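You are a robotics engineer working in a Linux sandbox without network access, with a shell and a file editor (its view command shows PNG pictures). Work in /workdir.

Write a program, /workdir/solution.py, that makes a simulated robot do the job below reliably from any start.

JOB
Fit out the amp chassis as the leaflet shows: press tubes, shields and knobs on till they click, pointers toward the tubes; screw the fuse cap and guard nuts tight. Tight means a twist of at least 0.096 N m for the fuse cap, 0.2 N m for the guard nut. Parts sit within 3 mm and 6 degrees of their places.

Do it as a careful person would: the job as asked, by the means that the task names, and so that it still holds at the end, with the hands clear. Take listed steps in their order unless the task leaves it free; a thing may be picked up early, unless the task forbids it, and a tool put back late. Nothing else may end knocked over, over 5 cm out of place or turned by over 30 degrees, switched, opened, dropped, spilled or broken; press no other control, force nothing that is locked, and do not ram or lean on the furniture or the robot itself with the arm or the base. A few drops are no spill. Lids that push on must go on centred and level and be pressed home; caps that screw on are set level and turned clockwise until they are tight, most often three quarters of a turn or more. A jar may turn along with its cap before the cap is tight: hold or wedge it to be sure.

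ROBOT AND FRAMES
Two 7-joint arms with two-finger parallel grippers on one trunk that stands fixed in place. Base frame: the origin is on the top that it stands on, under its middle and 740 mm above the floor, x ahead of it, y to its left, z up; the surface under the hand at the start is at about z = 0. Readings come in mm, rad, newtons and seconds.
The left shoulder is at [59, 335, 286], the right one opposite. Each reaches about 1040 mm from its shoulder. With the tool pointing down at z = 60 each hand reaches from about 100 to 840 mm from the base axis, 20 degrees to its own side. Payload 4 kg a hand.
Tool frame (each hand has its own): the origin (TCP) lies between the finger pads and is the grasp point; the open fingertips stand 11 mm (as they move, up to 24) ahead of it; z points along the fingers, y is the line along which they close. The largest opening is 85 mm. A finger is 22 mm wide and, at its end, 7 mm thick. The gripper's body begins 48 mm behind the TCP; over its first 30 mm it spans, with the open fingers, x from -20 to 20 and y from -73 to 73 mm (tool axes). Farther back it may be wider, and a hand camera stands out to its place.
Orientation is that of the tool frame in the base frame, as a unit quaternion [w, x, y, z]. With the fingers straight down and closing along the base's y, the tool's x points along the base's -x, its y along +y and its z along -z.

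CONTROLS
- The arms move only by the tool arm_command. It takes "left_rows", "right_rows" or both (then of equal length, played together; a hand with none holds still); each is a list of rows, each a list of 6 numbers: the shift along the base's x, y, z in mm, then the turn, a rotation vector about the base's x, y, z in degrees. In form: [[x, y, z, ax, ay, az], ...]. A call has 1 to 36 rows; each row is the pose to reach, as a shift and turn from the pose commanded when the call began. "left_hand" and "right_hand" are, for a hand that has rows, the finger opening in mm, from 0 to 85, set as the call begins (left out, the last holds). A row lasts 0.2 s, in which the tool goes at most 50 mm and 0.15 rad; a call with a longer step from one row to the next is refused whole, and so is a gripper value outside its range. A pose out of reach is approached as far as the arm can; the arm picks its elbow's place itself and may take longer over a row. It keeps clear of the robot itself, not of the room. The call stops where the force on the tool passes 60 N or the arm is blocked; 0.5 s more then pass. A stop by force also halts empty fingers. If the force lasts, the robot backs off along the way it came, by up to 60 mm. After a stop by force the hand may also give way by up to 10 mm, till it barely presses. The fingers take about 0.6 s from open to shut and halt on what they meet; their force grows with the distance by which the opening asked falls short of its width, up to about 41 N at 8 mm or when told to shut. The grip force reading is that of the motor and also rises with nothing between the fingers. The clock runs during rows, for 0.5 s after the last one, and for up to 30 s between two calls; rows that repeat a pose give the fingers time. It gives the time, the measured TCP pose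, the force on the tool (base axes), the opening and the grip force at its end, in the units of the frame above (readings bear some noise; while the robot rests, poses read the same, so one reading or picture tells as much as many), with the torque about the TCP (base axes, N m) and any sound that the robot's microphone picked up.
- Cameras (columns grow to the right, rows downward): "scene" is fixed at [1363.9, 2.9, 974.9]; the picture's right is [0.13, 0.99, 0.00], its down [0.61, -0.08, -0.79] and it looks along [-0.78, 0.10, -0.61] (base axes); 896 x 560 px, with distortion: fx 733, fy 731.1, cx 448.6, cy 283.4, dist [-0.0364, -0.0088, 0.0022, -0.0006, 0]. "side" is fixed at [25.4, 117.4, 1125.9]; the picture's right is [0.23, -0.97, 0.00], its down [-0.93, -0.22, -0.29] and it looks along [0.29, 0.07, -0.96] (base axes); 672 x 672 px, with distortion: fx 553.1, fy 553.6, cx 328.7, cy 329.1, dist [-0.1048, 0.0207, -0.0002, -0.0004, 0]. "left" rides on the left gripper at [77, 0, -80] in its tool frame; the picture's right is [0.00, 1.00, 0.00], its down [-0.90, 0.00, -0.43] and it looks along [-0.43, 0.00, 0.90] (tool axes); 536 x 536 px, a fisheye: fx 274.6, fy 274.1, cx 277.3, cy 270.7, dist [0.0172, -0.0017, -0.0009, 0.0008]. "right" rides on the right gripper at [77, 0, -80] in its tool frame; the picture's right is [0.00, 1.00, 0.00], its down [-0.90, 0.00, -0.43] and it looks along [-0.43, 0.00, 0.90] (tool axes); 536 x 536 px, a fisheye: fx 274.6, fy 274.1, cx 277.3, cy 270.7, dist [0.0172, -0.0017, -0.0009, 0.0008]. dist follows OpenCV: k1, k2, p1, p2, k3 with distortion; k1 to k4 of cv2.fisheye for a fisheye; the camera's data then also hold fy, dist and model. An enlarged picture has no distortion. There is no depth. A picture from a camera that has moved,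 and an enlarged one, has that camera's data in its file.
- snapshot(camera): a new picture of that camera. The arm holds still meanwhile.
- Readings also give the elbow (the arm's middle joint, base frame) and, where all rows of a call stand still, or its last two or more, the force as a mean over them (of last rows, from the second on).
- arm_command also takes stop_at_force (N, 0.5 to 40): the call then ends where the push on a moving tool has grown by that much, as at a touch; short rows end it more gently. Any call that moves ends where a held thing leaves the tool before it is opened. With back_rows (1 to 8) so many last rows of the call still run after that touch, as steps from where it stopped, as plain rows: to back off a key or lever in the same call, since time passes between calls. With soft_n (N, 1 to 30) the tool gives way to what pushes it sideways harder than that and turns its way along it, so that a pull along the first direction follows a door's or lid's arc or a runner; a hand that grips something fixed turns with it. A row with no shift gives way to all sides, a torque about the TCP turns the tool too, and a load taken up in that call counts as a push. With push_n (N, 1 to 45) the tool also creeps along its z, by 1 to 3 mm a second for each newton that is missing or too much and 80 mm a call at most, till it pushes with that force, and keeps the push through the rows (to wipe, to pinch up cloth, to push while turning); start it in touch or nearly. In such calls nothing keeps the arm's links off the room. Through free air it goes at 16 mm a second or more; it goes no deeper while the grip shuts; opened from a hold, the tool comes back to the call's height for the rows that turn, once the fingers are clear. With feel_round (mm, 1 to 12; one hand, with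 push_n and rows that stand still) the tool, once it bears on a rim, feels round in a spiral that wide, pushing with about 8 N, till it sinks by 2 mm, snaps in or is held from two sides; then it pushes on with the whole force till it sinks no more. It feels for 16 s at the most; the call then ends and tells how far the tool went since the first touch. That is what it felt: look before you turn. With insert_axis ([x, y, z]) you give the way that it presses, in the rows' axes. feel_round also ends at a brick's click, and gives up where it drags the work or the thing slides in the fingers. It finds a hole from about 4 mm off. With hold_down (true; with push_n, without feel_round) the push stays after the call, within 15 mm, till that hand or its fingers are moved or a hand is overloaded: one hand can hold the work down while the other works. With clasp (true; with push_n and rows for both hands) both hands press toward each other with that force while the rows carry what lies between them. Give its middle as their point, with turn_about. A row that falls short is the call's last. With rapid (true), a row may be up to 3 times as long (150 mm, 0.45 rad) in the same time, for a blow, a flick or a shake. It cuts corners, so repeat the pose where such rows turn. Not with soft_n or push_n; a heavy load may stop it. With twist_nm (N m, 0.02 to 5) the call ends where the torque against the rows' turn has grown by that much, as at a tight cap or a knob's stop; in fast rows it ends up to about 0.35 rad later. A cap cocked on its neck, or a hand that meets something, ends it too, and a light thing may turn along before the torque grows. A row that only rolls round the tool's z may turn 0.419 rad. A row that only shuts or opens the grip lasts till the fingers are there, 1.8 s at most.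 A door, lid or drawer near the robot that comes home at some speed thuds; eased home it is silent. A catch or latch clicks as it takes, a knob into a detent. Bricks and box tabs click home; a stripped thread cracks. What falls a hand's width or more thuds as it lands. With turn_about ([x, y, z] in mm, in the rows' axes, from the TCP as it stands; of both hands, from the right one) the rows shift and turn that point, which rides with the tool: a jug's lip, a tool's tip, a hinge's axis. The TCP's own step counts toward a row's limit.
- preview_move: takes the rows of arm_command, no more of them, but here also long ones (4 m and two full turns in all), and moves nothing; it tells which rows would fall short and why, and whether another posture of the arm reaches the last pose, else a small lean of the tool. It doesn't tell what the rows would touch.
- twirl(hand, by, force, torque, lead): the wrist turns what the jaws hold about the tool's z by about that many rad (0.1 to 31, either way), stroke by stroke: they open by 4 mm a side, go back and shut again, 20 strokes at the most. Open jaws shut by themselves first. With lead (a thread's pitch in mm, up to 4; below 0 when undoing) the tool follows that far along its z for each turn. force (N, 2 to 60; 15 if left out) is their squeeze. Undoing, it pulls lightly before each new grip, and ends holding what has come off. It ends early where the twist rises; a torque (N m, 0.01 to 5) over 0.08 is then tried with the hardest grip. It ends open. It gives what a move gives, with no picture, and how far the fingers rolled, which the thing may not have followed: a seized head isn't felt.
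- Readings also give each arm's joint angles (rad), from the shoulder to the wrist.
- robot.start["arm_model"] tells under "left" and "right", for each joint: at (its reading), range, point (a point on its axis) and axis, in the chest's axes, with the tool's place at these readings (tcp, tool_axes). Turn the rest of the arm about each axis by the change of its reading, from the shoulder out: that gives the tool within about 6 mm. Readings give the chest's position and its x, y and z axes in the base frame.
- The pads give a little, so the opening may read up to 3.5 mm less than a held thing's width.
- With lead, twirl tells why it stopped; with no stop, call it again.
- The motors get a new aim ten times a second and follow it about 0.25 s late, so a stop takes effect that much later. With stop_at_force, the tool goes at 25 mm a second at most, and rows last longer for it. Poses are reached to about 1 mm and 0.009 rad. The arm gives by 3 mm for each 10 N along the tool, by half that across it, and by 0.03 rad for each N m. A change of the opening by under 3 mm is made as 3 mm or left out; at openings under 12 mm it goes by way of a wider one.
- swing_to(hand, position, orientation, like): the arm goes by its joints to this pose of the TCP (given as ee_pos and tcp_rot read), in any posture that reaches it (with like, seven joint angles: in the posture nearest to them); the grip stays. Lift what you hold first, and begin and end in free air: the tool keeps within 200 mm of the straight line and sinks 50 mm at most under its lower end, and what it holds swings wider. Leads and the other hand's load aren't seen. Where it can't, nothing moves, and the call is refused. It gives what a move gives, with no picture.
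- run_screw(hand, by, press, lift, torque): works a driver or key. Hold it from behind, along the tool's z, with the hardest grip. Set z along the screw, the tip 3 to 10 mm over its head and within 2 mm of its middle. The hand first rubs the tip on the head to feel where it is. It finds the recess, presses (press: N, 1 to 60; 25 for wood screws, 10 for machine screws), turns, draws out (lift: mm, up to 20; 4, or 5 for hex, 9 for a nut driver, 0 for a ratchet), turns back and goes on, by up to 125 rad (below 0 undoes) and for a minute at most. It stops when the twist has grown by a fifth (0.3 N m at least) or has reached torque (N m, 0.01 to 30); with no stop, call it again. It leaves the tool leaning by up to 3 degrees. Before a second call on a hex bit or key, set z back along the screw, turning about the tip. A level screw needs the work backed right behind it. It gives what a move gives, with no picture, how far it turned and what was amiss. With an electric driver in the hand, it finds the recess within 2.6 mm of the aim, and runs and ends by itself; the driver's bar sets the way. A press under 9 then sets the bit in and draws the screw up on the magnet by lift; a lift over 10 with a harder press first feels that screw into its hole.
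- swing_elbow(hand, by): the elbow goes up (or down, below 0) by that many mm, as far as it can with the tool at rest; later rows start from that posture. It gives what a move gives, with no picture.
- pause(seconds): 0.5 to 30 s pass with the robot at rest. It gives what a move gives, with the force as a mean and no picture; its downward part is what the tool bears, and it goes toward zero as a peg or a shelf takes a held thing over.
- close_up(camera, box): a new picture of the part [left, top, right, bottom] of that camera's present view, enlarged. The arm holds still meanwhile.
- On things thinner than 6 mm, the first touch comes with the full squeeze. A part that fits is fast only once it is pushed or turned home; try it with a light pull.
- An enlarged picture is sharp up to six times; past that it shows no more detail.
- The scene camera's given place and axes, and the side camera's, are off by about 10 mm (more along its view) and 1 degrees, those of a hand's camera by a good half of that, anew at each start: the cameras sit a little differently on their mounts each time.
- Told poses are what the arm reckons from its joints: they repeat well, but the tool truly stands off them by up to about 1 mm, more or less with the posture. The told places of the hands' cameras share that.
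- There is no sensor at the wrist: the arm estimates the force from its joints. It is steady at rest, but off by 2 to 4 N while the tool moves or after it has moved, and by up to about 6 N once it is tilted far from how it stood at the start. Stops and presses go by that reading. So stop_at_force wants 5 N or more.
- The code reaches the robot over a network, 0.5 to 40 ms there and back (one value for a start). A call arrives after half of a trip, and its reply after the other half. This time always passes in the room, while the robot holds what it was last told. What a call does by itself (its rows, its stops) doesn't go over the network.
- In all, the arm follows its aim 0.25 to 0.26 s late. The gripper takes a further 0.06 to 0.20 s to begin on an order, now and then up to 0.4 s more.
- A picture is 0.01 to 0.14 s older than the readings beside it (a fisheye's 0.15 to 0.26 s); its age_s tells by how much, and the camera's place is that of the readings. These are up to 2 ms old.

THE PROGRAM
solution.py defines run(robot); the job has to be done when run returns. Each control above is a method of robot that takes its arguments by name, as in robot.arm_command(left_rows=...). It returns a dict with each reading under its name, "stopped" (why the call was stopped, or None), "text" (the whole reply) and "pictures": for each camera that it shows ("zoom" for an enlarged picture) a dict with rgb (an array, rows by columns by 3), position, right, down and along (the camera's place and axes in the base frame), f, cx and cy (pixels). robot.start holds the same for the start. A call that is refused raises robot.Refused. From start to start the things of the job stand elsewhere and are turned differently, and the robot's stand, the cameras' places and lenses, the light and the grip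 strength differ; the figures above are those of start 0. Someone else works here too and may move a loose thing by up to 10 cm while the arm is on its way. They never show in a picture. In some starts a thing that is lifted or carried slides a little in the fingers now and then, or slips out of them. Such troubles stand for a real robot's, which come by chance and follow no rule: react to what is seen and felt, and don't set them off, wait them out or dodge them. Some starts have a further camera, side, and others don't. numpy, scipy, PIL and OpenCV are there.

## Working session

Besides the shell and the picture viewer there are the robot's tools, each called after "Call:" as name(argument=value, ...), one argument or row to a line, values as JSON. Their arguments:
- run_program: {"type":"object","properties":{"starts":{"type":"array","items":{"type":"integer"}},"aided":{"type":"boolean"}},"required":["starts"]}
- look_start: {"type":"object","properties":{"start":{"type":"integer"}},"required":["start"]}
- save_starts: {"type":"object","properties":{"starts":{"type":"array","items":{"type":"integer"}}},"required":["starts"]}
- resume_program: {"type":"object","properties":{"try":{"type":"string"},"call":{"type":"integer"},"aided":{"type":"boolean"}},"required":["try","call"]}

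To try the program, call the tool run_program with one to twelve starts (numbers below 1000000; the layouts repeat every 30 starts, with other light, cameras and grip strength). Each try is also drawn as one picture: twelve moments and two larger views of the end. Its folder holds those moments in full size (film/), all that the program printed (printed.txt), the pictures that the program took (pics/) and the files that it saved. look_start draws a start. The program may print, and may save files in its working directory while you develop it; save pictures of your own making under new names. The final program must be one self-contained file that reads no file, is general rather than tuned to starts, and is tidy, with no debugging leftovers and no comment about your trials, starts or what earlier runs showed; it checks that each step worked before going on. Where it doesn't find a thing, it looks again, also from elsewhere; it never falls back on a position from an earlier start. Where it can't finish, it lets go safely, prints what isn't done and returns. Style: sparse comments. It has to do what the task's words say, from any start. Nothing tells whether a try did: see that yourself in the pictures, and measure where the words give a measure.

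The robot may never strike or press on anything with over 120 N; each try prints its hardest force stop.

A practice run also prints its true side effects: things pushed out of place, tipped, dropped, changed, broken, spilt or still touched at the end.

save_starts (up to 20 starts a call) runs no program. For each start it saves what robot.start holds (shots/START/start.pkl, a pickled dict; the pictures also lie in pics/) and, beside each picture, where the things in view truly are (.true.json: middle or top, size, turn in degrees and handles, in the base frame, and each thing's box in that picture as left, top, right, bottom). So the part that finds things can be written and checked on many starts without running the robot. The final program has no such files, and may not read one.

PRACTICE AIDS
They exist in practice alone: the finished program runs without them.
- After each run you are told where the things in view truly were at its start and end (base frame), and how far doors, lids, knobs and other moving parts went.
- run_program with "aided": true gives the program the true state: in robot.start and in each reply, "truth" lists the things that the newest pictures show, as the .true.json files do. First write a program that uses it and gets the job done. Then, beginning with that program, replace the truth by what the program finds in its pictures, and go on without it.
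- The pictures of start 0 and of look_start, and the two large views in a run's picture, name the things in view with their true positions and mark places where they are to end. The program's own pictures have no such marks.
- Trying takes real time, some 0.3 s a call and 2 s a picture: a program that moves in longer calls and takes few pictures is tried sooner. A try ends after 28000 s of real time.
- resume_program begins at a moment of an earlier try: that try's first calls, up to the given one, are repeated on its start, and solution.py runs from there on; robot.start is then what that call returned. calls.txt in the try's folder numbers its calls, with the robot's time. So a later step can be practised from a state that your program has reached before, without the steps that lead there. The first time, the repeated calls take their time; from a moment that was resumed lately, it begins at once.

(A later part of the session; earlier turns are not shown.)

```bash
cd /workdir; cat dev/p1_core.py dev/p4_arm.py
```

```text
import base64
import collections
import functools
import io
import itertools
import lzma
import re

import cv2
import numpy as np
from scipy.spatial.transform import Rotation
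from scipy.special import expit

cv2.setNumThreads(1)
UP = np.array([0.0, 0.0, 1.0])
DOWN = np.diag([-1.0, 1.0, -1.0])
HANDS = ("left", "right")


class Trouble(Exception):
    """A step did not work."""


# ---------------------------------------------------------------- frames

def vec(*a):
    return np.array(a, float)


def unit(v):
    return v / (np.linalg.norm(v, axis=-1, keepdims=True) + 1e-12)


def norm(v):
    return np.linalg.norm(v, axis=-1)


def turn(axis, degrees=None):
    v = np.asarray(axis, float) if degrees is None else unit(np.asarray(axis, float)) * np.radians(degrees)
    return Rotation.from_rotvec(v).as_matrix()


def rotvec(R):
    return Rotation.from_matrix(R).as_rotvec()


def frame(p=(0, 0, 0), R=None):
    T = np.eye(4)
    T[:3, 3] = p
    if R is not None:
        T[:3, :3] = R
    return T


def flat_frame(x, y, yaw, z=0.0):
    return frame((x, y, z), turn(UP, yaw))


def inv(T):
    return frame(-T[:3, :3].T @ T[:3, 3], T[:3, :3].T)


def apply(T, P):
    return np.asarray(P, float) @ T[:3, :3].T + T[:3, 3]


def shifted(T, d):
    return frame(T[:3, 3] + d, T[:3, :3])


def tool_frame(p, z, y):
    z = unit(z)
    y = unit(y - z * (y @ z))
    return frame(p, np.column_stack([np.cross(y, z), y, z]))


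def axis_frame(p, z):
    return tool_frame(p, z, np.cross(z, UP) if abs(z[2]) < 0.95 * norm(z) else vec(0, 1, 0))


def angle(a, b):
    return np.degrees(np.arccos(np.clip(np.sum(unit(a) * unit(b), -1), -1, 1)))


def yaw_of(T):
    return np.degrees(np.arctan2(T[1, 0], T[0, 0]))


def wrap(degrees):
    return (degrees + 180.0) % 360.0 - 180.0


def blend(A, B, s):
    return frame(A[:3, 3] + s * (B[:3, 3] - A[:3, 3]), turn(s * rotvec(B[:3, :3] @ A[:3, :3].T)) @ A[:3, :3])


def spin(axis, a):
    """Rotation matrices about the y (1) or z (2) axis for an array of angles."""
    R = np.zeros(np.shape(a) + (3, 3))
    i, j = (0, 1) if axis == 2 else (2, 0)
    R[..., axis, axis] = 1
    R[..., i, i] = R[..., j, j] = np.cos(a)
    R[..., j, i] = np.sin(a)
    R[..., i, j] = -np.sin(a)
    return R


# ---------------------------------------------------------------- kinematics

class Kinematics:
    """A shoulder-elbow-wrist arm, from the model that the robot tells."""

    def __init__(self, model, chest):
        P = np.array(model["point"] + [model["tcp"]], float) + chest
        A = unit(np.array(model["axis"], float))
        tool = np.array(model["tool_axes"], float).T
        for i in range(7):
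            R = turn(-A[i] * model["at"][i])
            P[i + 1:] = (P[i + 1:] - P[i]) @ R.T + P[i]
            A[i + 1:] = A[i + 1:] @ R.T
            tool = R @ tool
        self.kind = np.abs(A).argmax(1)
        self.sign = np.sign(A[np.arange(7), self.kind])
        self.base, self.links, self.tool = P[0], np.diff(P, axis=0), np.round(tool)
        self.shoulder = vec(P[0, 0], P[0, 1], P[1, 2])
        self.upper, self.fore, self.hand = P[3, 2] - P[1, 2], P[5, 2] - P[3, 2], P[7, 2] - P[5, 2]
        self.low, self.high = np.array(model["range"]).T
        self.high[3] += 0.06

    def forward(self, q):
        """Points on the joints and the TCP, joint axes and the tool's axes; q may be a batch."""
        q = np.asarray(q, float)
        R = np.broadcast_to(np.eye(3), q.shape[:-1] + (3, 3))
        P, A = [np.broadcast_to(self.base, q.shape[:-1] + (3,))], []
        for i in range(7):
            A.append(R[..., self.kind[i]] * self.sign[i])
            R = R @ spin(self.kind[i], self.sign[i] * q[..., i])
            P.append(P[-1] + R @ self.links[i])
        return np.stack(P, -2), np.stack(A, -2), R @ self.tool

    def slack(self, q):
        return np.minimum(q - self.low, self.high - q).min(-1)

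    def track(self, q, T, rounds=4):
        """The postures nearest to q that put the tool at T."""
        q = np.array(q, float)
        for _ in range(rounds):
            P, A, R = self.forward(q)
            J = np.concatenate([np.cross(A, P[..., 7:, :] - P[..., :7, :]) / 300, A], -1)
            e = np.concatenate([(T[:3, 3] - P[..., 7, :]) / 300,
                                np.cross(R.swapaxes(-1, -2), T[:3, :3].T).sum(-2) / 2], -1)
            q += (J @ np.linalg.solve(J.swapaxes(-1, -2) @ J + 1e-4 * np.eye(6), e[..., None]))[..., 0]
        return q, norm(e) < 0.01

    def spans(self, T):
        """Whether the wrist of a tool pose is neither too near the shoulder nor too far from it."""
        d = norm(T[..., :3, 3] - self.hand * T[..., :3, 2] - self.shoulder)
        return (d > 255) & (d < self.upper + self.fore - 8)

    def postures(self, T, swivels=(0, -20, 20, -40, 40, -60, 60, -80, 80)):
        """Postures within the joint limits for a tool pose, and how far their elbows swing out."""
        if not self.spans(T):
            return np.zeros((0, 7)), np.zeros(0)
        reach = T[:3, 3] - self.hand * T[:3, 2] - self.shoulder
        d = norm(reach)
        along = (self.upper ** 2 - self.fore ** 2 + d * d) / (2 * d)
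        n = reach / d
        a = unit(UP - n * n[2])
        s = np.radians(np.array(swivels, float))[:, None]
        elbow = along * n + np.sqrt(self.upper ** 2 - along ** 2) * (a * np.cos(s) + np.cross(n, a) * np.sin(s))
        u, f = unit(elbow), unit(reach - elbow)
        out = []
        for b1, b2 in itertools.product((1, -1), (1, -1)):
            q1, q2 = np.arctan2(b1 * u[:, 1], b1 * u[:, 0]), b1 * np.arccos(u[:, 2])
            R = spin(2, q1) @ spin(1, q2)
            g = np.einsum("nji,nj->ni", R, f)
            q3, q4 = np.arctan2(g[:, 1], g[:, 0]), np.arccos(np.clip(g[:, 2], -1, 1))
            M = (R @ spin(2, q3) @ spin(1, q4)).swapaxes(1, 2) @ T[:3, :3] @ self.tool.T
            q5, q6 = np.arctan2(b2 * M[:, 1, 2], b2 * M[:, 0, 2]), b2 * np.arccos(np.clip(M[:, 2, 2], -1, 1))
            q7 = np.arctan2(b2 * M[:, 2, 1], -b2 * M[:, 2, 0])
            out.append(np.column_stack([q1, q2, q3, q4, q5, q6, q7]) * self.sign)
        q, swing = np.concatenate(out), np.tile(np.abs(s[:, 0]), 4)
        ok = self.slack(q) > 0.1
        return q[ok], swing[ok]


# ---------------------------------------------------------------- arms

class Arm:
    """One arm with its gripper and camera: readings, moves, and ways that keep clear of the things."""

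    def __init__(self, cell, name):
        self.cell, self.name = cell, name
        self.side = 1 if name == "left" else -1
        self.kin = Kinematics(cell.now["arm_model"][name], vec(*cell.now["chest position"]))
        self.lens = {k: cell.now["pictures"][name][k] for k in ("f", "cx", "cy")}
        self.mount, self.offsets, self.shift = MOUNT, [], np.zeros(3)
        self.held = self.in_hand = self.gripped = None
        self.ordered = self.told
        x, y, z = self.kin.shoulder
        self.column = Thing("column", frame((x, y, 0)), [post(0, z - 100, 50), post(z - 100, z + 45, 62)])
        Q = self.kin.postures(frame((130, 700 * self.side, 400), turn(UP, 90 * self.side) @ DOWN), (-20, 20))[0]
        self.parked = min(Q, key=lambda q: self.kin.forward(q)[0][3, 0] - 100 * q[1] + norm(q - self.q))

    def read(self, key):
        return np.array(self.cell.now[self.name + "_" + key], float)

    @property
    def told(self):
        w, *xyz = self.read("tcp_rot")
        return frame(self.read("ee_pos"), Rotation.from_quat([*xyz, w]).as_matrix())

    @property
    def bias(self):
        return self.shift + (np.mean(self.offsets, 0) if self.offsets else 0)

    @property
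    def pose(self):
        return shifted(self.told, self.bias)

    @property
    def aim(self):
        return shifted(self.ordered, self.bias)

    @property
    def q(self):
        return self.read("joint angles")

    @property
    def width(self):
        return float(self.read("width"))

    @property
    def load(self):
        return self.pose @ self.in_hand

    def balls(self):
        rows = hand_balls(round(min(self.width, 85)))
        if self.held:
            P = apply(self.in_hand, self.held.skin())
            rows = np.vstack([rows, np.column_stack([P, np.zeros(len(P))])])
        return rows[:, :3], rows[:, 3]

    def as_things(self, q):
        P, _, R = self.kin.forward(q)
        links = [Thing("link", axis_frame(a, b - a), [post(-25, norm(b - a) + 50, 52)])
                 for a, b in ((self.kin.shoulder, P[3]), (P[3], P[5]))]
        hand = [box(-53, 98, -46, 46, -170, -76), box(-20, 20, -75, 75, -110, 25), post(-360, -100, 52)]
        return [*links, Thing("hand", frame(P[7], R), hand)]

    @property
    def other(self):
        return self.cell.arms[self.side > 0]

    def aside(self):
        return self.as_things(self.parked)

    def obstacles(self, skip=None):
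        return self.cell.besides(skip) + self.other.as_things(self.other.q)

    def link_gap(self, Q, things):
        P = self.kin.forward(Q)[0]
        s = np.linspace(0, 1, 8)[:, None]
        wrist = P[..., 5:6, :] + (P[..., 7:, :] - P[..., 5:6, :]) * s[1:3]
        links = [P[..., 3:4, :] + (P[..., k:k + 1, :] - P[..., 3:4, :]) * part for k, part in ((1, s[:5]), (5, s))]
        things = [t for t in things if t is not self.column]
        return clearance(np.concatenate([*links, wrist], -2), vec(64, 60, 54, 50, 50, 64, 60, 54, 48, 45, 45, 50, 54, 48, 44), things, 40)

    def gap(self, Q, things):
        """The least gap between the arm with its load and the things, for each posture."""
        (P, _, R), (B, radii) = self.kin.forward(Q), self.balls()
        return np.minimum(clearance(B @ R.swapaxes(-1, -2) + P[..., 7:, :], radii, things), self.link_gap(Q, things))

    def posture(self, poses, things, near=None):
        """The best posture at the first pose from which the tool can go on through the others, and its cost."""
        Q, swing = self.kin.postures(poses[0])
        if not len(Q) or not self.kin.spans(np.array(poses)).all():
            return None, np.inf
        slack, ok, follow = self.kin.slack(Q), np.ones(len(Q), bool), Q
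        for T in poses[1:]:
            follow, reached = self.kin.track(follow, T)
            slack, ok = np.minimum(slack, self.kin.slack(follow)), ok & reached
        ok &= slack > 0.1
        if ok.any():
            ok[ok] = np.minimum(self.link_gap(Q[ok], things), self.link_gap(follow[ok], things)) > 12
        if not ok.any():
            return None, np.inf
        away = np.abs(Q - (self.q if near is None else near))
        cost = 0.6 * swing + 0.25 * away.max(1) + 0.08 * away.sum(1) + 3 * np.maximum(0, 0.4 - slack) + 2 * (Q[:, 1] < -0.5)
        best = np.where(ok, cost, np.inf).argmin()
        return self.kin.track(Q[best], poses[0])[0], cost[best]

    def route(self, goal):
        """Postures, joined by straight lines in the joints, that lead to the goal, or None; trees grow from both ends."""
        things, ends, rng = self.obstacles(), np.array([self.q, goal]), self.cell.rng
        tight = self.gap(ends, things)

        def advance(a, b):
            Q = np.linspace(a, b, int(np.abs(b - a).sum() / 0.05) + 2)
            need = np.minimum((tight - 2 + 25 * np.abs(Q[:, None] - ends).sum(2)).min(1), 20)
            for k in range(1, len(Q), 24):
                blocked = self.gap(Q[k:k + 24], things) < need[k:k + 24]
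                if blocked.any():
                    return Q[max(k + blocked.argmax() - 4, 0)]
            return b

        def moved(q, shift):
            P, _, R = self.kin.forward(q)
            for s in (0.33, 0.67, 1):
                q = self.kin.track(q, frame(P[7] + shift * s, R))[0]
            return q

        trees = [[[q]] for q in ends]
        for k in range(600):
            own, other = trees[k % 2], trees[1 - k % 2]
            if k < 9:
                aim = moved(own[0][0], UP * (0, 60, 130, 220, 300)[(k + 1) // 2])
            elif k % 3 == 0:
                aim = moved(own[rng.integers(len(own))][-1], rng.normal((0, 0, 80), 80))
            else:
                aim = ends[0] + rng.random(7) * (ends[1] - ends[0]) + rng.normal(size=7) * min(k / 100, 1.5)
            aim = np.clip(aim, self.kin.low + 0.1, self.kin.high - 0.1)
            way = min(own, key=lambda way: norm(way[-1] - aim))
            own.append(way := [*way, advance(way[-1], aim)])
            back = min(other, key=lambda back: norm(back[-1] - way[-1]))
            other.append(back := [*back, advance(back[-1], way[-1])])
            if back[-1] is way[-1]:
                way, short = (way + back[-2::-1])[::-1 if k % 2 else 1], [0]
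                while (i := short[-1]) < len(way) - 1:
                    short.append(next(j for j in range(len(way) - 1, i, -1) if j == i + 1 or advance(way[i], way[j]) is way[j]))
                return [way[i] for i in short[1:]]
        return None

    def travel(self, goal):
        if goal is None:
            raise Trouble(f"the {self.name} arm does not reach there")
        if not (way := self.route(goal)):
            raise Trouble(f"the {self.name} arm finds no free way")
        self.follow(way)

    def follow(self, way):
        for q in way:
            self.swing(q)

    def swing(self, goal):
        start = self.q
        if np.abs(goal - start).max() < 0.01:
            return
        P, _, R = self.kin.forward(np.linspace(start, goal, 13))
        path, end = P[:, 7], frame(P[-1, 7] - self.bias, R[-1])
        if norm(path - np.linspace(path[0], path[-1], 13)).max() < 160 and path[:, 2].min() > path[::12, 2].min() - 35:
            *xyz, w = Rotation.from_matrix(R[-1]).as_quat()
            try:
                reply = self.cell.call("swing_to", hand=self.name, position=end[:3, 3].tolist(), orientation=[w, *xyz], like=goal.tolist())
            except Trouble:
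                if np.abs(goal - start).max() < 0.15:
                    raise
            else:
                self.moved(reply, end)
                if norm(self.kin.forward(self.q)[0][3] - P[-1, 3]) > 90 or norm(self.pose[:3, 3] - path[-1]) > 12:
                    raise Trouble(f"the {self.name} arm stopped on its way")
                return
        self.follow([(start + goal) / 2, goal])

    def moved(self, reply, end):
        """Note the pose that the arm is now told to hold, and see that its load is still there."""
        off = norm(end[:3, 3] - self.told[:3, 3]) - 3 - norm(self.read("force"))
        self.ordered = self.told if reply["stopped"] or off > 0 else end
        if self.held and (self.width < self.gripped - 3 or "left the tool" in reply["text"]):
            self.cell.lost, self.held = Thing(self.held.kind, self.load), None
            raise Trouble(f"the {self.cell.lost.kind} slipped out of the fingers")

    def through(self, poses, width=None, **options):
        """Move the tool through poses, one to a row; with a width, the fingers go there first. Whether it was stopped."""
        now = self.aim
        rows = [np.r_[T[:3, 3] - now[:3, 3], np.degrees(rotvec(T[:3, :3] @ now[:3, :3].T))].tolist() for T in poses]
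        if width is not None:
            rows, options[self.name + "_hand"] = [[0] * 6] * 3 * bool(rows) + (rows or [[0] * 6]), float(np.clip(width, 0, 85))
        reply = self.cell.call("arm_command", **{self.name + "_rows": rows}, **options)
        self.moved(reply, self.told if "push_n" in options else shifted([now, *poses][-1], -self.bias))
        return bool(reply["stopped"])

    def line(self, T, step=40, **options):
        now = self.aim
        n = min(int(max(norm(T[:3, 3] - now[:3, 3]) / step, norm(rotvec(T[:3, :3] @ now[:3, :3].T)) / 0.14)) + 1, 33)
        return self.through([blend(now, T, (k + 1) / n) for k in range(n)], **options)

    def grip(self, width):
        if abs(width - self.width) > 2:
            self.through([], width)

    def sink(self, tool):
        """Go down toward a pose till the tool or its load touches something; how far above the pose it stays."""
        for _ in range(2):
            if self.pose[2, 3] - tool[2, 3] < 1 or not self.line(tool, step=2, stop_at_force=6):
                break
        return self.pose[2, 3] - tool[2, 3]

    def press(self, most):
        """Push straight down, harder and harder, till a click is heard; then ease off."""
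        top, start = self.pose[2, 3], self.read("force")[2]
        for _ in range(int(most / 2.5)):
            if self.cell.clicked or self.read("force")[2] - start > most or self.pose[2, 3] < top - 7:
                break
            self.line(lifted(self.aim, -2.2), step=1.2)
        self.line(lifted(self.aim, self.pose[2, 3] - self.aim[2, 3]), step=5)

    def picture(self, target, half=135):
        """An enlarged picture round a point, half a box wide in the camera's pixels."""
        X = apply(inv(self.pose @ self.mount), target)
        middle = vec(self.lens["cx"], self.lens["cy"]) + self.lens["f"] * np.arctan2(norm(X[:2]), X[2]) * unit(X[:2])
        u, v = np.clip(middle, half + 50, 486 - half).astype(int).tolist()
        shot = self.cell.call("close_up", camera=self.name, box=[u - half, v - half, u + half, v + half])["pictures"]["zoom"]
        axes = Rotation.from_matrix(np.column_stack([shot["right"], shot["down"], shot["along"]])).as_matrix()
        tool = frame(shot["position"], axes) @ inv(MOUNT)
        self.offsets = self.offsets[-30:] + [tool[:3, 3] - self.told[:3, 3]]
        return View(shot["rgb"], shot["f"], vec(shot["cx"], shot["cy"]), shifted(tool, self.shift), self.mount, X[2], self.width)

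    def look(self, targets, distance, earlier=(), half=135):
        """Pictures of the points, each from a side unlike the ones before."""
        self.cell.make_way(self)
        views, things, (B, radii) = [], self.obstacles(), self.balls()
        choices = np.array(list(itertools.product(range(0, 360, 24), (-14, 2, 18), (0, 50, 120))), float)
        R = spin(2, np.radians(choices[:, 0])) @ spin(1, np.radians(choices[:, 1])) @ DOWN
        sight = R @ MOUNT[:3, :3] @ vec(0, np.sin(AIM), np.cos(AIM))
        for target in np.array(targets, float):
            eyes = target - sight * (distance + choices[:, 2:])
            places = eyes - R @ MOUNT[:3, 3]
            others = [t for t in things if t.distance(target[None]) > 4]
            hidden = clearance(target - sight[:, None] * np.arange(20, 200, 12)[:, None], 0, others) < 5
            cost = choices[:, 2] / 70 + 4 * hidden + angle(R[:, :, 0], self.pose[:3, 0]) / 200
            for view in [*earlier, *views]:
                cost += 3 * np.exp(-(angle(eyes - target, view.eye - target) / 24) ** 2)
                cost += 0.4 * np.exp(-(angle(R[:, :, 0], view.tool[:3, 0]) / 40) ** 2)
            options = []
            for k in np.argsort(cost):
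                if clearance((B @ R[k].T + places[k])[None], radii, things)[0] > 22:
                    q, effort = self.posture([frame(places[k], R[k])], things)
                    options += [(cost[k] + effort, q)] * (q is not None)
                if len(options) == 8:
                    break
            for _, q in sorted(options, key=lambda option: option[0])[:3]:
                if way := self.route(q):
                    self.follow(way)
                    views.append(self.picture(target, half))
                    break
        return views
```

```bash
cd /workdir; cat dev/p2_cam.py dev/p3_world.py dev/p6_plan.py
```

```text
# ---------------------------------------------------------------- cameras

MOUNT = frame((77, 0, -80), np.column_stack([(0, 1, 0), unit(vec(-0.9026, 0, -0.4305)), unit(vec(-0.4305, 0, 0.9026))]))
AIM = -0.14


# ---------------------------------------------------------------- things

def box(x0, x1, y0, y1, z0, z1):
    return (x0 + x1) / 2, (y0 + y1) / 2, (z0 + z1) / 2, (x1 - x0) / 2, (y1 - y0) / 2, (z1 - z0) / 2, 0


def post(z0, z1, r, x=0, y=0):
    return x, y, (z0 + z1) / 2, 0, 0, (z1 - z0) / 2, r


def ring(r, n, z=0.0, x=0.0, y=0.0):
    a = np.arange(n) * 2 * np.pi / n
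    return np.column_stack([x + r * np.cos(a), y + r * np.sin(a), np.full(n, z)])


def lathe(*profile, at=(0, 0)):
    return np.vstack([ring(r, 24, z, *at) for z, r in profile])


def plate(x0, x1, y0, y1, z):
    corners = np.array([(x0, y0, z), (x1, y0, z), (x1, y1, z), (x0, y1, z)], float)
    return np.linspace(corners, np.roll(corners, 1, 0), 12, endpoint=False).reshape(-1, 3)


DECK = 54
OCTALS, COLLARS = [(58, 114), (58, 62), (58, 10)], [(-16, 45), (-16, 105), (-16, 165)]
STUDS, SHAFTS, HOLDER = [(58, 184), (58, -60)], [(-78, -80), (-78, -15), (-78, 50)], (-72, -160)

# A part's frame has its origin in its foot and z toward its top; a knob points along x.
# The leaflet's frame has z out of its face and x up the sheet.
SOLIDS = {
    "power tube": [post(0, 13, 10), post(13, 37, 16.5), post(37, 86, 15), post(86, 94, 10)],
    "rectifier": [post(0, 13, 10), post(13, 52, 16.5), post(52, 80, 19), post(80, 103, 13)],
    "preamp tube": [post(0, 6, 6.5), post(6, 51, 10.5), post(51, 59, 6)],
    "shield": [post(0, 62.5, 16)],
    "guard nut": [post(0, 4, 7.5), post(4, 13, 12.5)],
    "fuse cap": [post(0, 23, 12.2)],
    "fuse": [post(0, 32, 3)],
    "knob": [post(0, 10, 11.5), box(-13, 6, -5.6, 5.6, 9, 21), box(6, 19, -3.5, 3.5, 9, 21)],
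    "guard": [box(-23, 23, -85, 85, 100, 115), box(-23, 23, 82, 85, 0, 115), box(-23, 23, -85, -82, 0, 115),
              box(-23, 23, 85, 138, 0, 2), box(-23, 23, -138, -85, 0, 2)],
    "chassis": [box(-105, 105, -210, 210, 0, DECK), box(18, 71, -198, -116, DECK, 129), box(-2, 91, -185, -129, DECK, 116),
                box(-30, -9, -97, -39, DECK, 105), box(-44, 5, -88, -48, DECK, 96),
                post(DECK, 68, 10, *HOLDER), post(68, 75, 6.5, *HOLDER),
                post(DECK, 64, 7, -72, -193), *[post(DECK, 68, 17, *s) for s in OCTALS],
                *[post(DECK, 72, 13, *s) for s in COLLARS], *[post(DECK, 74, 3, *s) for s in STUDS],
                *[post(DECK, 70, 3, *s) for s in SHAFTS]],
    "tube tray": [box(-108, 108, -98, 98, 0, 8), box(-30, 88, -95, 95, 8, 24)],
    "parts tray": [box(-143, 143, -93, 93, 0, 8), post(8, 21, 9, 30, 65)],
    "cable tray": [box(-183, 183, -59, 59, 0, 8), box(-130, 130, -50, 50, 8, 13),
                   box(-172, -130, -55, 55, 8, 21), box(130, 172, -55, 55, 8, 21)],
    "bin": [box(-154, 154, -68, 68, 0, 100)],
    "leaflet": [box(-5, 305, -212, 212, -165, 0)],
    "table": [box(-2000, 2000, -2000, 2000, -100, 0)],
    "room": [box(-900, -330, -1500, 1500, 0, 1500), box(900, 1500, -1500, 1500, 0, 1500),
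             box(-900, 1500, 950, 1500, 0, 1500), box(-900, 1500, -1500, -950, 0, 1500)],
    "unseen": [box(60, 900, -900, 900, 0, 135), box(470, 900, -900, 900, 0, 200), box(510, 900, -900, 900, 0, 285)],
    "trunk": [post(0, 100, 46, 5), box(-130, 45, -40, 40, 80, 140), box(-170, 0, -30, 30, 140, 700)],
}

POINTER = np.array([(x, s * y, 21) for x, y in ((-13, 5.3), (0, 5.6), (19, 1.2)) for s in (-1, 1)])

# What the network outlines of each thing: its layer, and points whose hull is the outline.
PIECES = {
    "power tube": [("power", lathe((13, 16.3), (37, 16.3), (80, 14.7), (90, 10), (94, 3))), ("foot", lathe((1, 10), (13, 10)))],
    "rectifier": [("rectifier", lathe((13, 16.3), (66.5, 18.8), (76.5, 17), (93.5, 12), (99.5, 8), (103, 2))),
                  ("foot", lathe((1, 10), (13, 10)))],
    "preamp tube": [("preamp", lathe((6, 8), (8.5, 10.5), (46.5, 10.5), (51.5, 8), (55, 3))), ("foot", lathe((0, 6.5), (14, 6.5)))],
    "shield": [("shield", lathe((0, 15.7), (59, 15.7), (62.5, 14))), ("foot", lathe((0, 15.7), (13, 15.7))),
               ("top", lathe((62.5, 14)))],
    "guard nut": [("nut", lathe((4, 12.5), (13, 12.5))), ("foot", lathe((0, 7.5), (4, 7.5))), ("top", lathe((13, 12.5)))],
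    "fuse cap": [("cap", lathe((0, 12), (23, 12.2))), ("foot", lathe((0, 12), (5, 12))), ("top", lathe((23, 11.5)))],
    "fuse": [("fuse", lathe((0, 3.2), (32, 3.2)))],
    "knob": [("knob", np.vstack([POINTER, POINTER - 12 * UP])), ("foot", lathe((0, 11.5), (9.5, 10))), ("top", POINTER)],
    "guard": [("guard", plate(-23, 23, -85, 85, 115)), ("flange", plate(-23, 23, 85, 138, 1.5)),
              ("flange", plate(-23, 23, -138, -85, 1.5))],
    "chassis": [("deck", plate(-105, 105, -210, 210, DECK)),
                *[("socket", lathe((56.2, 19.6), (68, 14), at=s)) for s in OCTALS],
                *[("socket", lathe((55, 17.6), (72, 13), at=s)) for s in COLLARS],
                *[("socket", lathe((55, 9), (70, 5), at=s)) for s in SHAFTS],
                *[("socket", lathe((55, 4.5), (74, 4.5), at=s)) for s in STUDS],
                ("socket", lathe((55, 10), (66, 10), (75, 6.4), at=HOLDER))],
    "tube tray": [("felt", plate(-105, 105, -95, 95, 8)), ("block", plate(-30.3, 88.3, -95, 95, 23))],
    "parts tray": [("felt", plate(-140, 140, -90, 90, 8))],
    "cable tray": [("felt", plate(-180, 180, -56, 56, 8))],
    "bin": [("bin", plate(-151, 151, -64, 64, 83))],
    "leaflet": [("leaflet", plate(0, 301.5, -210.6, 210.6, 0))],
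}
PARTS = {"power tube": 2, "rectifier": 1, "guard": 1, "guard nut": 2, "preamp tube": 3, "shield": 3, "fuse": 1, "fuse cap": 1, "knob": 3}
LAYERS = list(dict.fromkeys(layer for pieces in PIECES.values() for layer, _ in pieces)) + ["core"]
LEAFLET = frame((0, 0, 4.7), turn((0, 1, 0), -60.1))


class Thing:
    """Boxes and upright cylinders in a frame."""

    def __init__(self, kind, pose, solids=None):
        self.kind, self.pose = kind, pose
        self.solids = S = np.array(solids or SOLIDS[kind], float)
        half = S[:, 3:6] + S[:, 6:] * (1, 1, 0)
        self.lows, self.highs = S[:, :3] - half, S[:, :3] + half
        self.low, self.high = self.lows.min(0), self.highs.max(0)

    @property
    def middle(self):
        return apply(self.pose, (0, 0, self.high[2] / 2))

    @property
    def axis(self):
        return self.pose[:3, 2]

    def bound(self, P):
        """The points in the thing's frame, and a lower bound on their distance."""
        L = (P - self.pose[:3, 3]) @ self.pose[:3, :3]
        out = np.maximum(self.low - L, L - self.high)
        return L, np.maximum(np.maximum(out[..., 0], out[..., 1]), out[..., 2])

    def distance(self, P, reach=90):
        """Signed distance of points, exact up to reach."""
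        L, d = self.bound(P)
        near = d < reach
        if near.any():
            L, most = L[near], np.max(reach)
            S = self.solids[np.maximum(self.lows - L.max(0), L.min(0) - self.highs).max(1) < most, :, None]
            x, y, z = (np.abs(L[:, i] - S[:, i]) - S[:, 3 + i] for i in range(3))
            side = np.sqrt(np.maximum(x, 0) ** 2 + np.maximum(y, 0) ** 2) + np.minimum(np.maximum(x, y), 0) - S[:, 6]
            outside = np.sqrt(np.maximum(side, 0) ** 2 + np.maximum(z, 0) ** 2)
            d[near] = (outside + np.minimum(np.maximum(side, z), 0)).min(0, initial=most)
        return d

    def skin(self):
        """Points on the surface, in the thing's frame."""
        out = []
        for x, y, z, a, b, c, r in self.solids:
            steps = [np.linspace(-h, h, int(h / 9) + 2) for h in (a, b, c)]
            flat = ring(r, 8) if r else list(itertools.product(*steps[:2]))
            out += [(x + p[0], y + p[1], z + h) for p in flat for h in steps[2]]
        return np.array(out)


def clearance(P, radii, things, reach=25):
    """The least gap between sets of balls and the things, exact up to reach."""
    gap = np.full(P.shape[:-2], float(reach))
    centre = P.mean(-2)
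    size = (norm(P - centre[..., None, :]) + radii).max(-1)
    for thing in things:
        near = thing.bound(centre)[1] < size + reach
        if near.any():
            gap[near] = np.minimum(gap[near], (thing.distance(P[near], reach + radii) - radii).min(-1))
    return gap


def tip(width):
    """How far the fingertips stand ahead of the TCP."""
    return np.sqrt(57.5 ** 2 - (width / 2 - 5.7) ** 2) - 33


@functools.lru_cache(64)
def hand_balls(width):
    """The gripper as rows of x, y, z and radius in the tool frame."""
    w, t = width / 2, tip(width)
    finger = [(x, w + y, t - z, 0) for x in (-11, -4, 4, 11) for y in (0, 7.5) for z in (0, 6, 13, 21, 30)]
    for a, b, x, r in (((w + 7, t - 12), (w + 7, t - 32), 6, 5.5), ((w + 14, t - 39), (w + 24, t - 47), 8, 8),
                       ((w + 24, t - 47), (53 + 0.24 * w, -62 - 0.56 * w), 8, 9), ((w + 4, t - 48), (13, -62), 12, 7.5)):
        finger += [(s * x, *p, r) for p in np.linspace(a, b, 3) for s in (-1, 1)]
    finger += [(0, 23, -68, 20), (0, 36, -88, 20), (-42, 5, -98.4, 14), (-42, 5, -108, 14), (58, 28, -155, 22)]
    body = [(0, 0, -68, 20), (80, 0, -94, 22), (80, 0, -104, 22), (50, 0, -112, 15), (58, 0, -155, 22),
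            *[(*p, 12) for p in ring(28, 8, -111)], *[(0, 0, z, 42) for z in (-140, -170, -200)]]
    return np.vstack([finger, np.array(finger) * (1, -1, 1, 1), body])


# ---------------------------------------------------------------- plans

# In the leaflet's order: places on the chassis, then heights of the part's foot: when it is home, where it rests before
# it is pressed or screwed, where it may catch on a ledge, and from where it is lowered; last, the tool's greatest slant.
Seat = collections.namedtuple("Seat", "places home rest ledge over slant")
SEATS = {"power tube": Seat(OCTALS[1::-1], 55.5, 56.5, 66, 84, 62), "rectifier": Seat(OCTALS[2:], 55.5, 56.5, 66, 84, 62),
         "guard": Seat(OCTALS[1:2], 54.5, 54.5, 68, 175, 0), "guard nut": Seat(STUDS, 56.5, 62.5, 74, 90, 45),
         "preamp tube": Seat(COLLARS, 55.5, 56.5, 66, 88, 62), "shield": Seat(COLLARS, 55, 56, 70, 130, 62),
         "fuse": Seat([HOLDER], 57, 57, 72, 90, 62), "fuse cap": Seat([HOLDER], 68.5, 71.5, 76, 100, 52),
         "knob": Seat(SHAFTS, 58.5, 59.5, 69, 86, 30)}
THREADED, CLICKING, TIGHT = ("guard nut", "fuse cap"), ("power tube", "rectifier", "preamp tube", "shield", "knob"), 0.2

# Where the pads may close: lowest and highest point along the axis, width, cost, and turns about the axis.
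BANDS = {"power tube": [(39, 80, 29.5, 0, [0]), (14, 36, 32.6, 1, [0])],
         "rectifier": [(52, 78, 37.6, 0, [0]), (14, 37, 32.6, 1, [0])],
         "preamp tube": [(9, 47, 21, 0, [0])], "shield": [(16, 60, 31.5, 0, [0]), (1, 18, 32, 2, [0])], "guard nut": [(7, 13, 25, 0, [0])],
         "fuse cap": [(4, 23, 24.4, 0, [0])], "fuse": [(18, 32, 6, 0, [0])], "guard": [(99, 115, 46, 0, [90])],
         "knob": [(11, 21, 11.2, 0, [0, 180]), (0, 9, 23, 2, [0, 25, -25, 180, 155, 205]), (9, 21, 32, 2, [90, 270])]}

# A hold is a part's pose in the tool frame.
Hold = collections.namedtuple("Hold", "pose width slant cost")
Grasp = collections.namedtuple("Grasp", "cost hold tool opening")
Plan = collections.namedtuple("Plan", "cost arm part grasp goal")


class Goal:
    """The poses of a part that will do, and how far it is lowered to them."""

    def __init__(self, poses, rise=30, slant=180, screwed=False):
        self.poses, self.rise, self.slant, self.screwed, self.costs = poses, rise, slant, screwed, {}

    def rolled(self, T, degrees):
        """The pose turned clockwise about the upright through the goal."""
        middle = self.poses[0, :3, 3]
        return frame(middle, turn(UP, -degrees)) @ frame(-middle) @ T


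def backed(T, by):
    return T @ frame((0, 0, -by))


def lifted(T, by):
    return frame((0, 0, by)) @ T


def tilt(T):
    return angle(T[..., :3, 2], -UP)


def spins(step):
    return np.array([flat_frame(0, 0, yaw) for yaw in range(0, 360, step)])


def symmetries(kind):
    return spins({"knob": 360, "guard": 180, "guard nut": 6}.get(kind, 15))


def hand_gap(poses, width, things):
    """The least gap between the gripper and the things, for each tool pose."""
    balls = hand_balls(round(min(width, 85)))
    return clearance(balls[:, :3] @ poses[..., :3, :3].swapaxes(-1, -2) + poses[..., None, :3, 3], balls[:, 3], things, 8)


@functools.cache
def holds(kind):
    """Ways to hold a part: by its sides, with the tool at a slant to its axis, or by its ends."""
    out, part = [], Thing(kind, np.eye(4))
    slants = [0] + [s * k for k in (15, 30, 38, 45, 52, 60, 75, 90, 110, 135, 165) for s in (-1, 1)] * (kind != "guard")
    for low, high, width, extra, turns in BANDS[kind]:
        heights, end = np.linspace(low, high, 30), tip(width)
        levels = np.linspace(low + 4, high - 4, int((high - low) / 14) + 2 - (high - low < 11))
        for slant, depth, level, yaw in itertools.product(slants, (3.5, 7, 13), levels, turns):
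            R = turn((0, 1, 0), slant) @ DOWN @ turn(UP, yaw)
            T = frame(vec(0, 0, end - depth) - R @ (3 * (kind == "knob" and yaw % 180 == 90), 0, level), R)
            x, _, z = apply(T, heights[:, None] * UP).T
            touch = heights[(np.abs(x) < 10) & (z < end - 1.5) & (z > end - 36)]
            if len(touch) and np.ptp(touch) > min(11, 0.55 * (high - low)):
                short = 1 - min(1, np.ptp(touch) / min(24, high - low))
                uneven = abs(touch.mean() - part.high[2] * 0.6) / 40 + min(abs(slant), 30) / (15 if kind in SMALL else 60)
                out.append(Hold(T, width, abs(slant), extra + 2 * short + uneven))
    if part.high[2] < 70:
        for depth, aside, yaw in itertools.product((4, 8, 14), (0, -4, 4, -8, 8), range(0, 360, 45) if kind == "knob" else (0, 7.5)):
            R = turn((1, 0, 0), 90) @ turn(UP, yaw)
            T = frame(vec(aside, 0, tip(part.high[2]) - depth) - R @ part.middle, R)
            out.append(Hold(T, part.high[2], 180, 2.5 + abs(aside) / 6 + 3 / depth))
    return [hold for hold in out if hand_gap(inv(hold.pose)[None], hold.width + 1, [part])[0] > -1.2]


def grasps(part, things):
    """Tool poses that hold the part and keep clear of the things, the best first."""
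    pose = part.pose if part.kind in ("knob", "guard") else axis_frame(part.pose[:3, 3], part.axis)
    turned, out = pose @ symmetries(part.kind), []
    for width, group in itertools.groupby(holds(part.kind), lambda hold: hold.width):
        group = list(group)
        T = turned @ np.array([inv(hold.pose) for hold in group])[:, None]
        which, _ = keep = np.nonzero((tilt(T) < 57) & (np.abs(T[..., 2, 1]) < 0.55) & (backed(T, -tip(width))[..., 2, 3] > 1))
        T = T[keep]
        shut = hand_gap(T, width, things)
        which, T, shut = which[shut > 1], T[shut > 1], shut[shut > 1]
        for margin, extra in ((14, 0), (6, 0.8)):
            gap = np.minimum(shut, hand_gap(T, width + margin, things))
            cost = extra + 0.5 * np.maximum(0, 4 - gap) + 2 * np.abs(T[:, 2, 1]) + tilt(T) / 80
            out += [Grasp(c + group[k].cost, group[k], t, width + margin) for c, k, t, g in zip(cost, which, T, gap) if g > 1]
            which, T, shut = which[gap < 3], T[gap < 3], shut[gap < 3]
    return sorted(out, key=lambda grasp: grasp.cost)


def picking(arm, grasp, things):
    """The posture from which the arm makes the grasp, and its cost."""
    T = grasp.tool
    q, cost = arm.posture([backed(T, 60), T, lifted(T, 70)], things)
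    for move, width in ((backed, grasp.opening), (lifted, grasp.hold.width)):
        if q is None or hand_gap(np.array([move(T, by) for by in (6, 15, 30, 45, 60)]), width, things).min() < 0.8:
            return None, np.inf
    return q, cost


def placing(arm, hold, goal, things, least=1.5):
    """The cost, tool pose and first posture with which the arm best lowers a held part to the goal and lets go."""
    T = goal.poses @ inv(hold.pose)
    cost = tilt(T) / 80 + angle(goal.poses[:, :3, 2], goal.poses[0, :3, 2]) / 10
    room = np.where((tilt(T) < 68) & arm.kin.spans(T), 8.0, -9)
    moves = [(lifted, goal.rise * k / 4) for k in range(5)] + [(backed, 25), (backed, 60)]
    for move, by in moves + [(goal.rolled, 20), (goal.rolled, -20)] * goal.screwed:
        if (ok := room > least).any():
            room[ok] = np.minimum(room[ok], hand_gap(move(T[ok], by), hold.width + 8, things))
    cost, options = cost + 0.3 * (8 - room), []
    for k in [k for k in np.argsort(cost) if room[k] > least][:24]:
        after = [goal.rolled(T[k], by) for by in (25, 0, -25)] if goal.screwed else [backed(T[k], 60)]
        q, effort = arm.posture([lifted(T[k], goal.rise), T[k], *after], things)
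        options.append((cost[k] + effort, T[k], q))
    return min(options, key=lambda option: option[0], default=(np.inf, None, None))


def best_plan(arms, part, options, goal, things, enough=12):
    """The arm and the grasp that best take the part to the goal, or None."""
    plans, tries = [], collections.Counter()
    for grasp, arm in itertools.product(options, arms):
        hold, key = grasp.hold, (arm, id(grasp.hold))
        if hold.slant > goal.slant or tries[key] > 24 or goal.costs.get(key) == np.inf or not arm.kin.spans(grasp.tool):
            continue
        if tilt(goal.poses @ inv(hold.pose)).min() > 68:
            continue
        tries[key] += 1
        cost = picking(arm, grasp, things + arm.other.aside)[1]
        if cost < np.inf and key not in goal.costs:
            goal.costs[key] = placing(arm, hold, goal, things + arm.other.aside)[0]
        if cost + goal.costs.get(key, 0) < np.inf:
            plans.append(Plan(grasp.cost + 0.6 * (cost + goal.costs[key]), arm, part, grasp, goal))
        if len(plans) == enough or tries.total() > (120 if plans else 800):
            break
    return min(plans, key=lambda plan: plan.cost, default=None)


def free_spots(near, radius, arms, things):
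    """Flat and open places on the table or the felt: some near a point, then some within easy reach of both arms."""
    x, y = next(t for t in things if t.kind == "chassis").pose[:2, 3]
    P = np.array(list(itertools.product(np.arange(130, x + 260, 20), np.arange(y - 480, y + 481, 20), (0, 8))))
    probe = np.vstack([ring(radius * s, 12) for s in (0.3, 0.65, 1)])
    for height, wanted in ((3, 1), (-1.5, -1)):
        gap = np.min([t.distance(P[:, None] + probe + height * UP, 5) for t in things], 0)
        P = P[(wanted * gap > 1).all(1)]
    room = np.min([t.distance(P + 110 * UP, 120) for t in things], 0)
    strain = np.array([np.maximum(0, np.abs(norm(P - arm.kin.shoulder * (1, 1, 0)) - 440) - 130) / 40 for arm in arms])
    spots = []
    for cost, count in ((norm(P - near) / 150 + strain.min(0), 3), (norm(P - near) / 400 + 2 * strain.max(0), 6)):
        for p in P[np.argsort(cost - room / 20)]:
            spots += [p] * (len(spots) < count and all(norm(p - other) > 90 for other in spots))
    return spots


def rests(part, arms, things):
    """Goals for putting a part down: standing if it can stand, else lying, best with its top toward a shoulder."""
    length, radius = part.high[2], part.high[1]
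    spots = free_spots(part.middle, max(length / 2, radius) + 22, arms, things)
    # A squat part rights itself when it is let go at a lean.
    leans = [frame((0, 0, 4.5), turn(axis, 20)) for axis in ring(1, 4)] * (part.kind in SMALL)
    if part.kind in STANDING:
        yield from (Goal(np.vstack([frame(p) @ spins(15) @ lean for lean in (np.eye(4), *leans)])) for p in spots)
    for aside, (x, y, z) in itertools.product((0, 50, -50, 100, -100), spots * (part.kind != "guard")):
        heading = np.degrees(np.arctan2(335 * np.sign(y) - y, 59 - x)) + aside
        yield Goal(flat_frame(x, y, heading, z) @ frame((-length / 2, 0, radius), turn((0, 1, 0), 90)) @ spins(15))


def pushes(part, way, length):
    """First tool poses and strokes with which shut fingers move the part: from behind, or rolling it by its top."""
    skin, across = apply(part.pose, part.skin()), np.cross(UP, way)
    rear = skin[skin @ way < (skin @ way).min() + 4].mean(0)
    rear += way * ((skin - rear) @ way).min()
    leans = (0, 14, -14, 28, -28)
    for lean, pitch, aside, yaw in itertools.product(leans, leans, (0, 5, -5, 10, -10), (0, 90, 180, 270)):
        room = 17 if yaw % 180 else 14
        point = vec(*rear[:2], max(rear[2] - 5, 3) + np.hypot(lean, pitch) / 5) - room * way + aside * across
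        T = tool_frame(point, turn(way, lean) @ turn(across, pitch) @ -UP, turn(UP, yaw) @ way)
        yield abs(aside) / 4 + np.hypot(lean, pitch) / 24, backed(T, tip(0)), way * (length + room - 11), False
    if length < 20 and abs(part.axis[2]) < 0.2 and abs(part.axis @ way) < 0.3:
        for lean, facing in itertools.product(leans, (1, -1)):
            T = tool_frame(part.middle + UP * (part.high[1] + 2.5 + abs(lean) / 8) - 8 * way, turn(way, lean) @ -UP, facing * across)
            yield 1.5 + abs(lean) / 24, backed(T, tip(0)), 2 * length * way, True


def best_push(arms, part, things, yielding=()):
    """An arm, its first posture, and a push that takes the part to where it can be grasped."""
    skin, firm = apply(part.pose, part.skin()), [t for t in things if t not in yielding]
    wall = min((t for t in firm if t.kind != "table"), key=lambda t: t.distance(skin).min())
    lines = [part.axis, np.cross(part.axis, UP)] if part.axis[2] < 0.5 else []
    lines += [w for w in wall.pose[:3, :2].T if all(4 < angle(w, line) < 176 for line in lines)]
    for length, line, sense in itertools.product((15, 30, 50, 75, 105, 140), lines, (1, -1)):
        way, steps = sense * unit(line * (1, 1, 0)), np.linspace(0, 1, length // 8 + 2)
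        swept = skin + length * steps[:, None, None] * way
        hit = [t for t in things if t.distance(swept).min() < min(t.distance(skin).min(), 0) - 2]
        if any(t in firm for t in hit):
            continue
        costs, starts, strokes, rolls = map(np.array, zip(*pushes(part, way, length)))
        room = np.full(len(starts), 4.0)
        for by, s, near in [(by, 0, [part, *things]) for by in (0, 10, 25, 45)] + [(0, s, firm) for s in steps]:
            T = backed(starts, by)
            T[:, :3, 3] += s * strokes
            room[room > 1] = np.minimum(room[room > 1], hand_gap(T[room > 1], 0, near))
        order = [k for k in np.argsort(costs - room) if room[k] > 1][:40]
        staying = [t for t in things if t not in hit]
        after = grasps(Thing(part.kind, shifted(part.pose, length * way)), staying)[:60] if order else []
        if sum(picking(arm, grasp, staying + arm.other.aside)[1] < np.inf for grasp in after for arm in arms) < 4:
            continue
        for k, arm in itertools.product(order, arms):
            end = shifted(starts[k], strokes[k])
            q = arm.posture([backed(starts[k], 60), starts[k], end, backed(end, 60)], things + arm.other.aside)[0]
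            if q is not None:
                return arm, q, starts[k], strokes[k], rolls[k]
    return None
```

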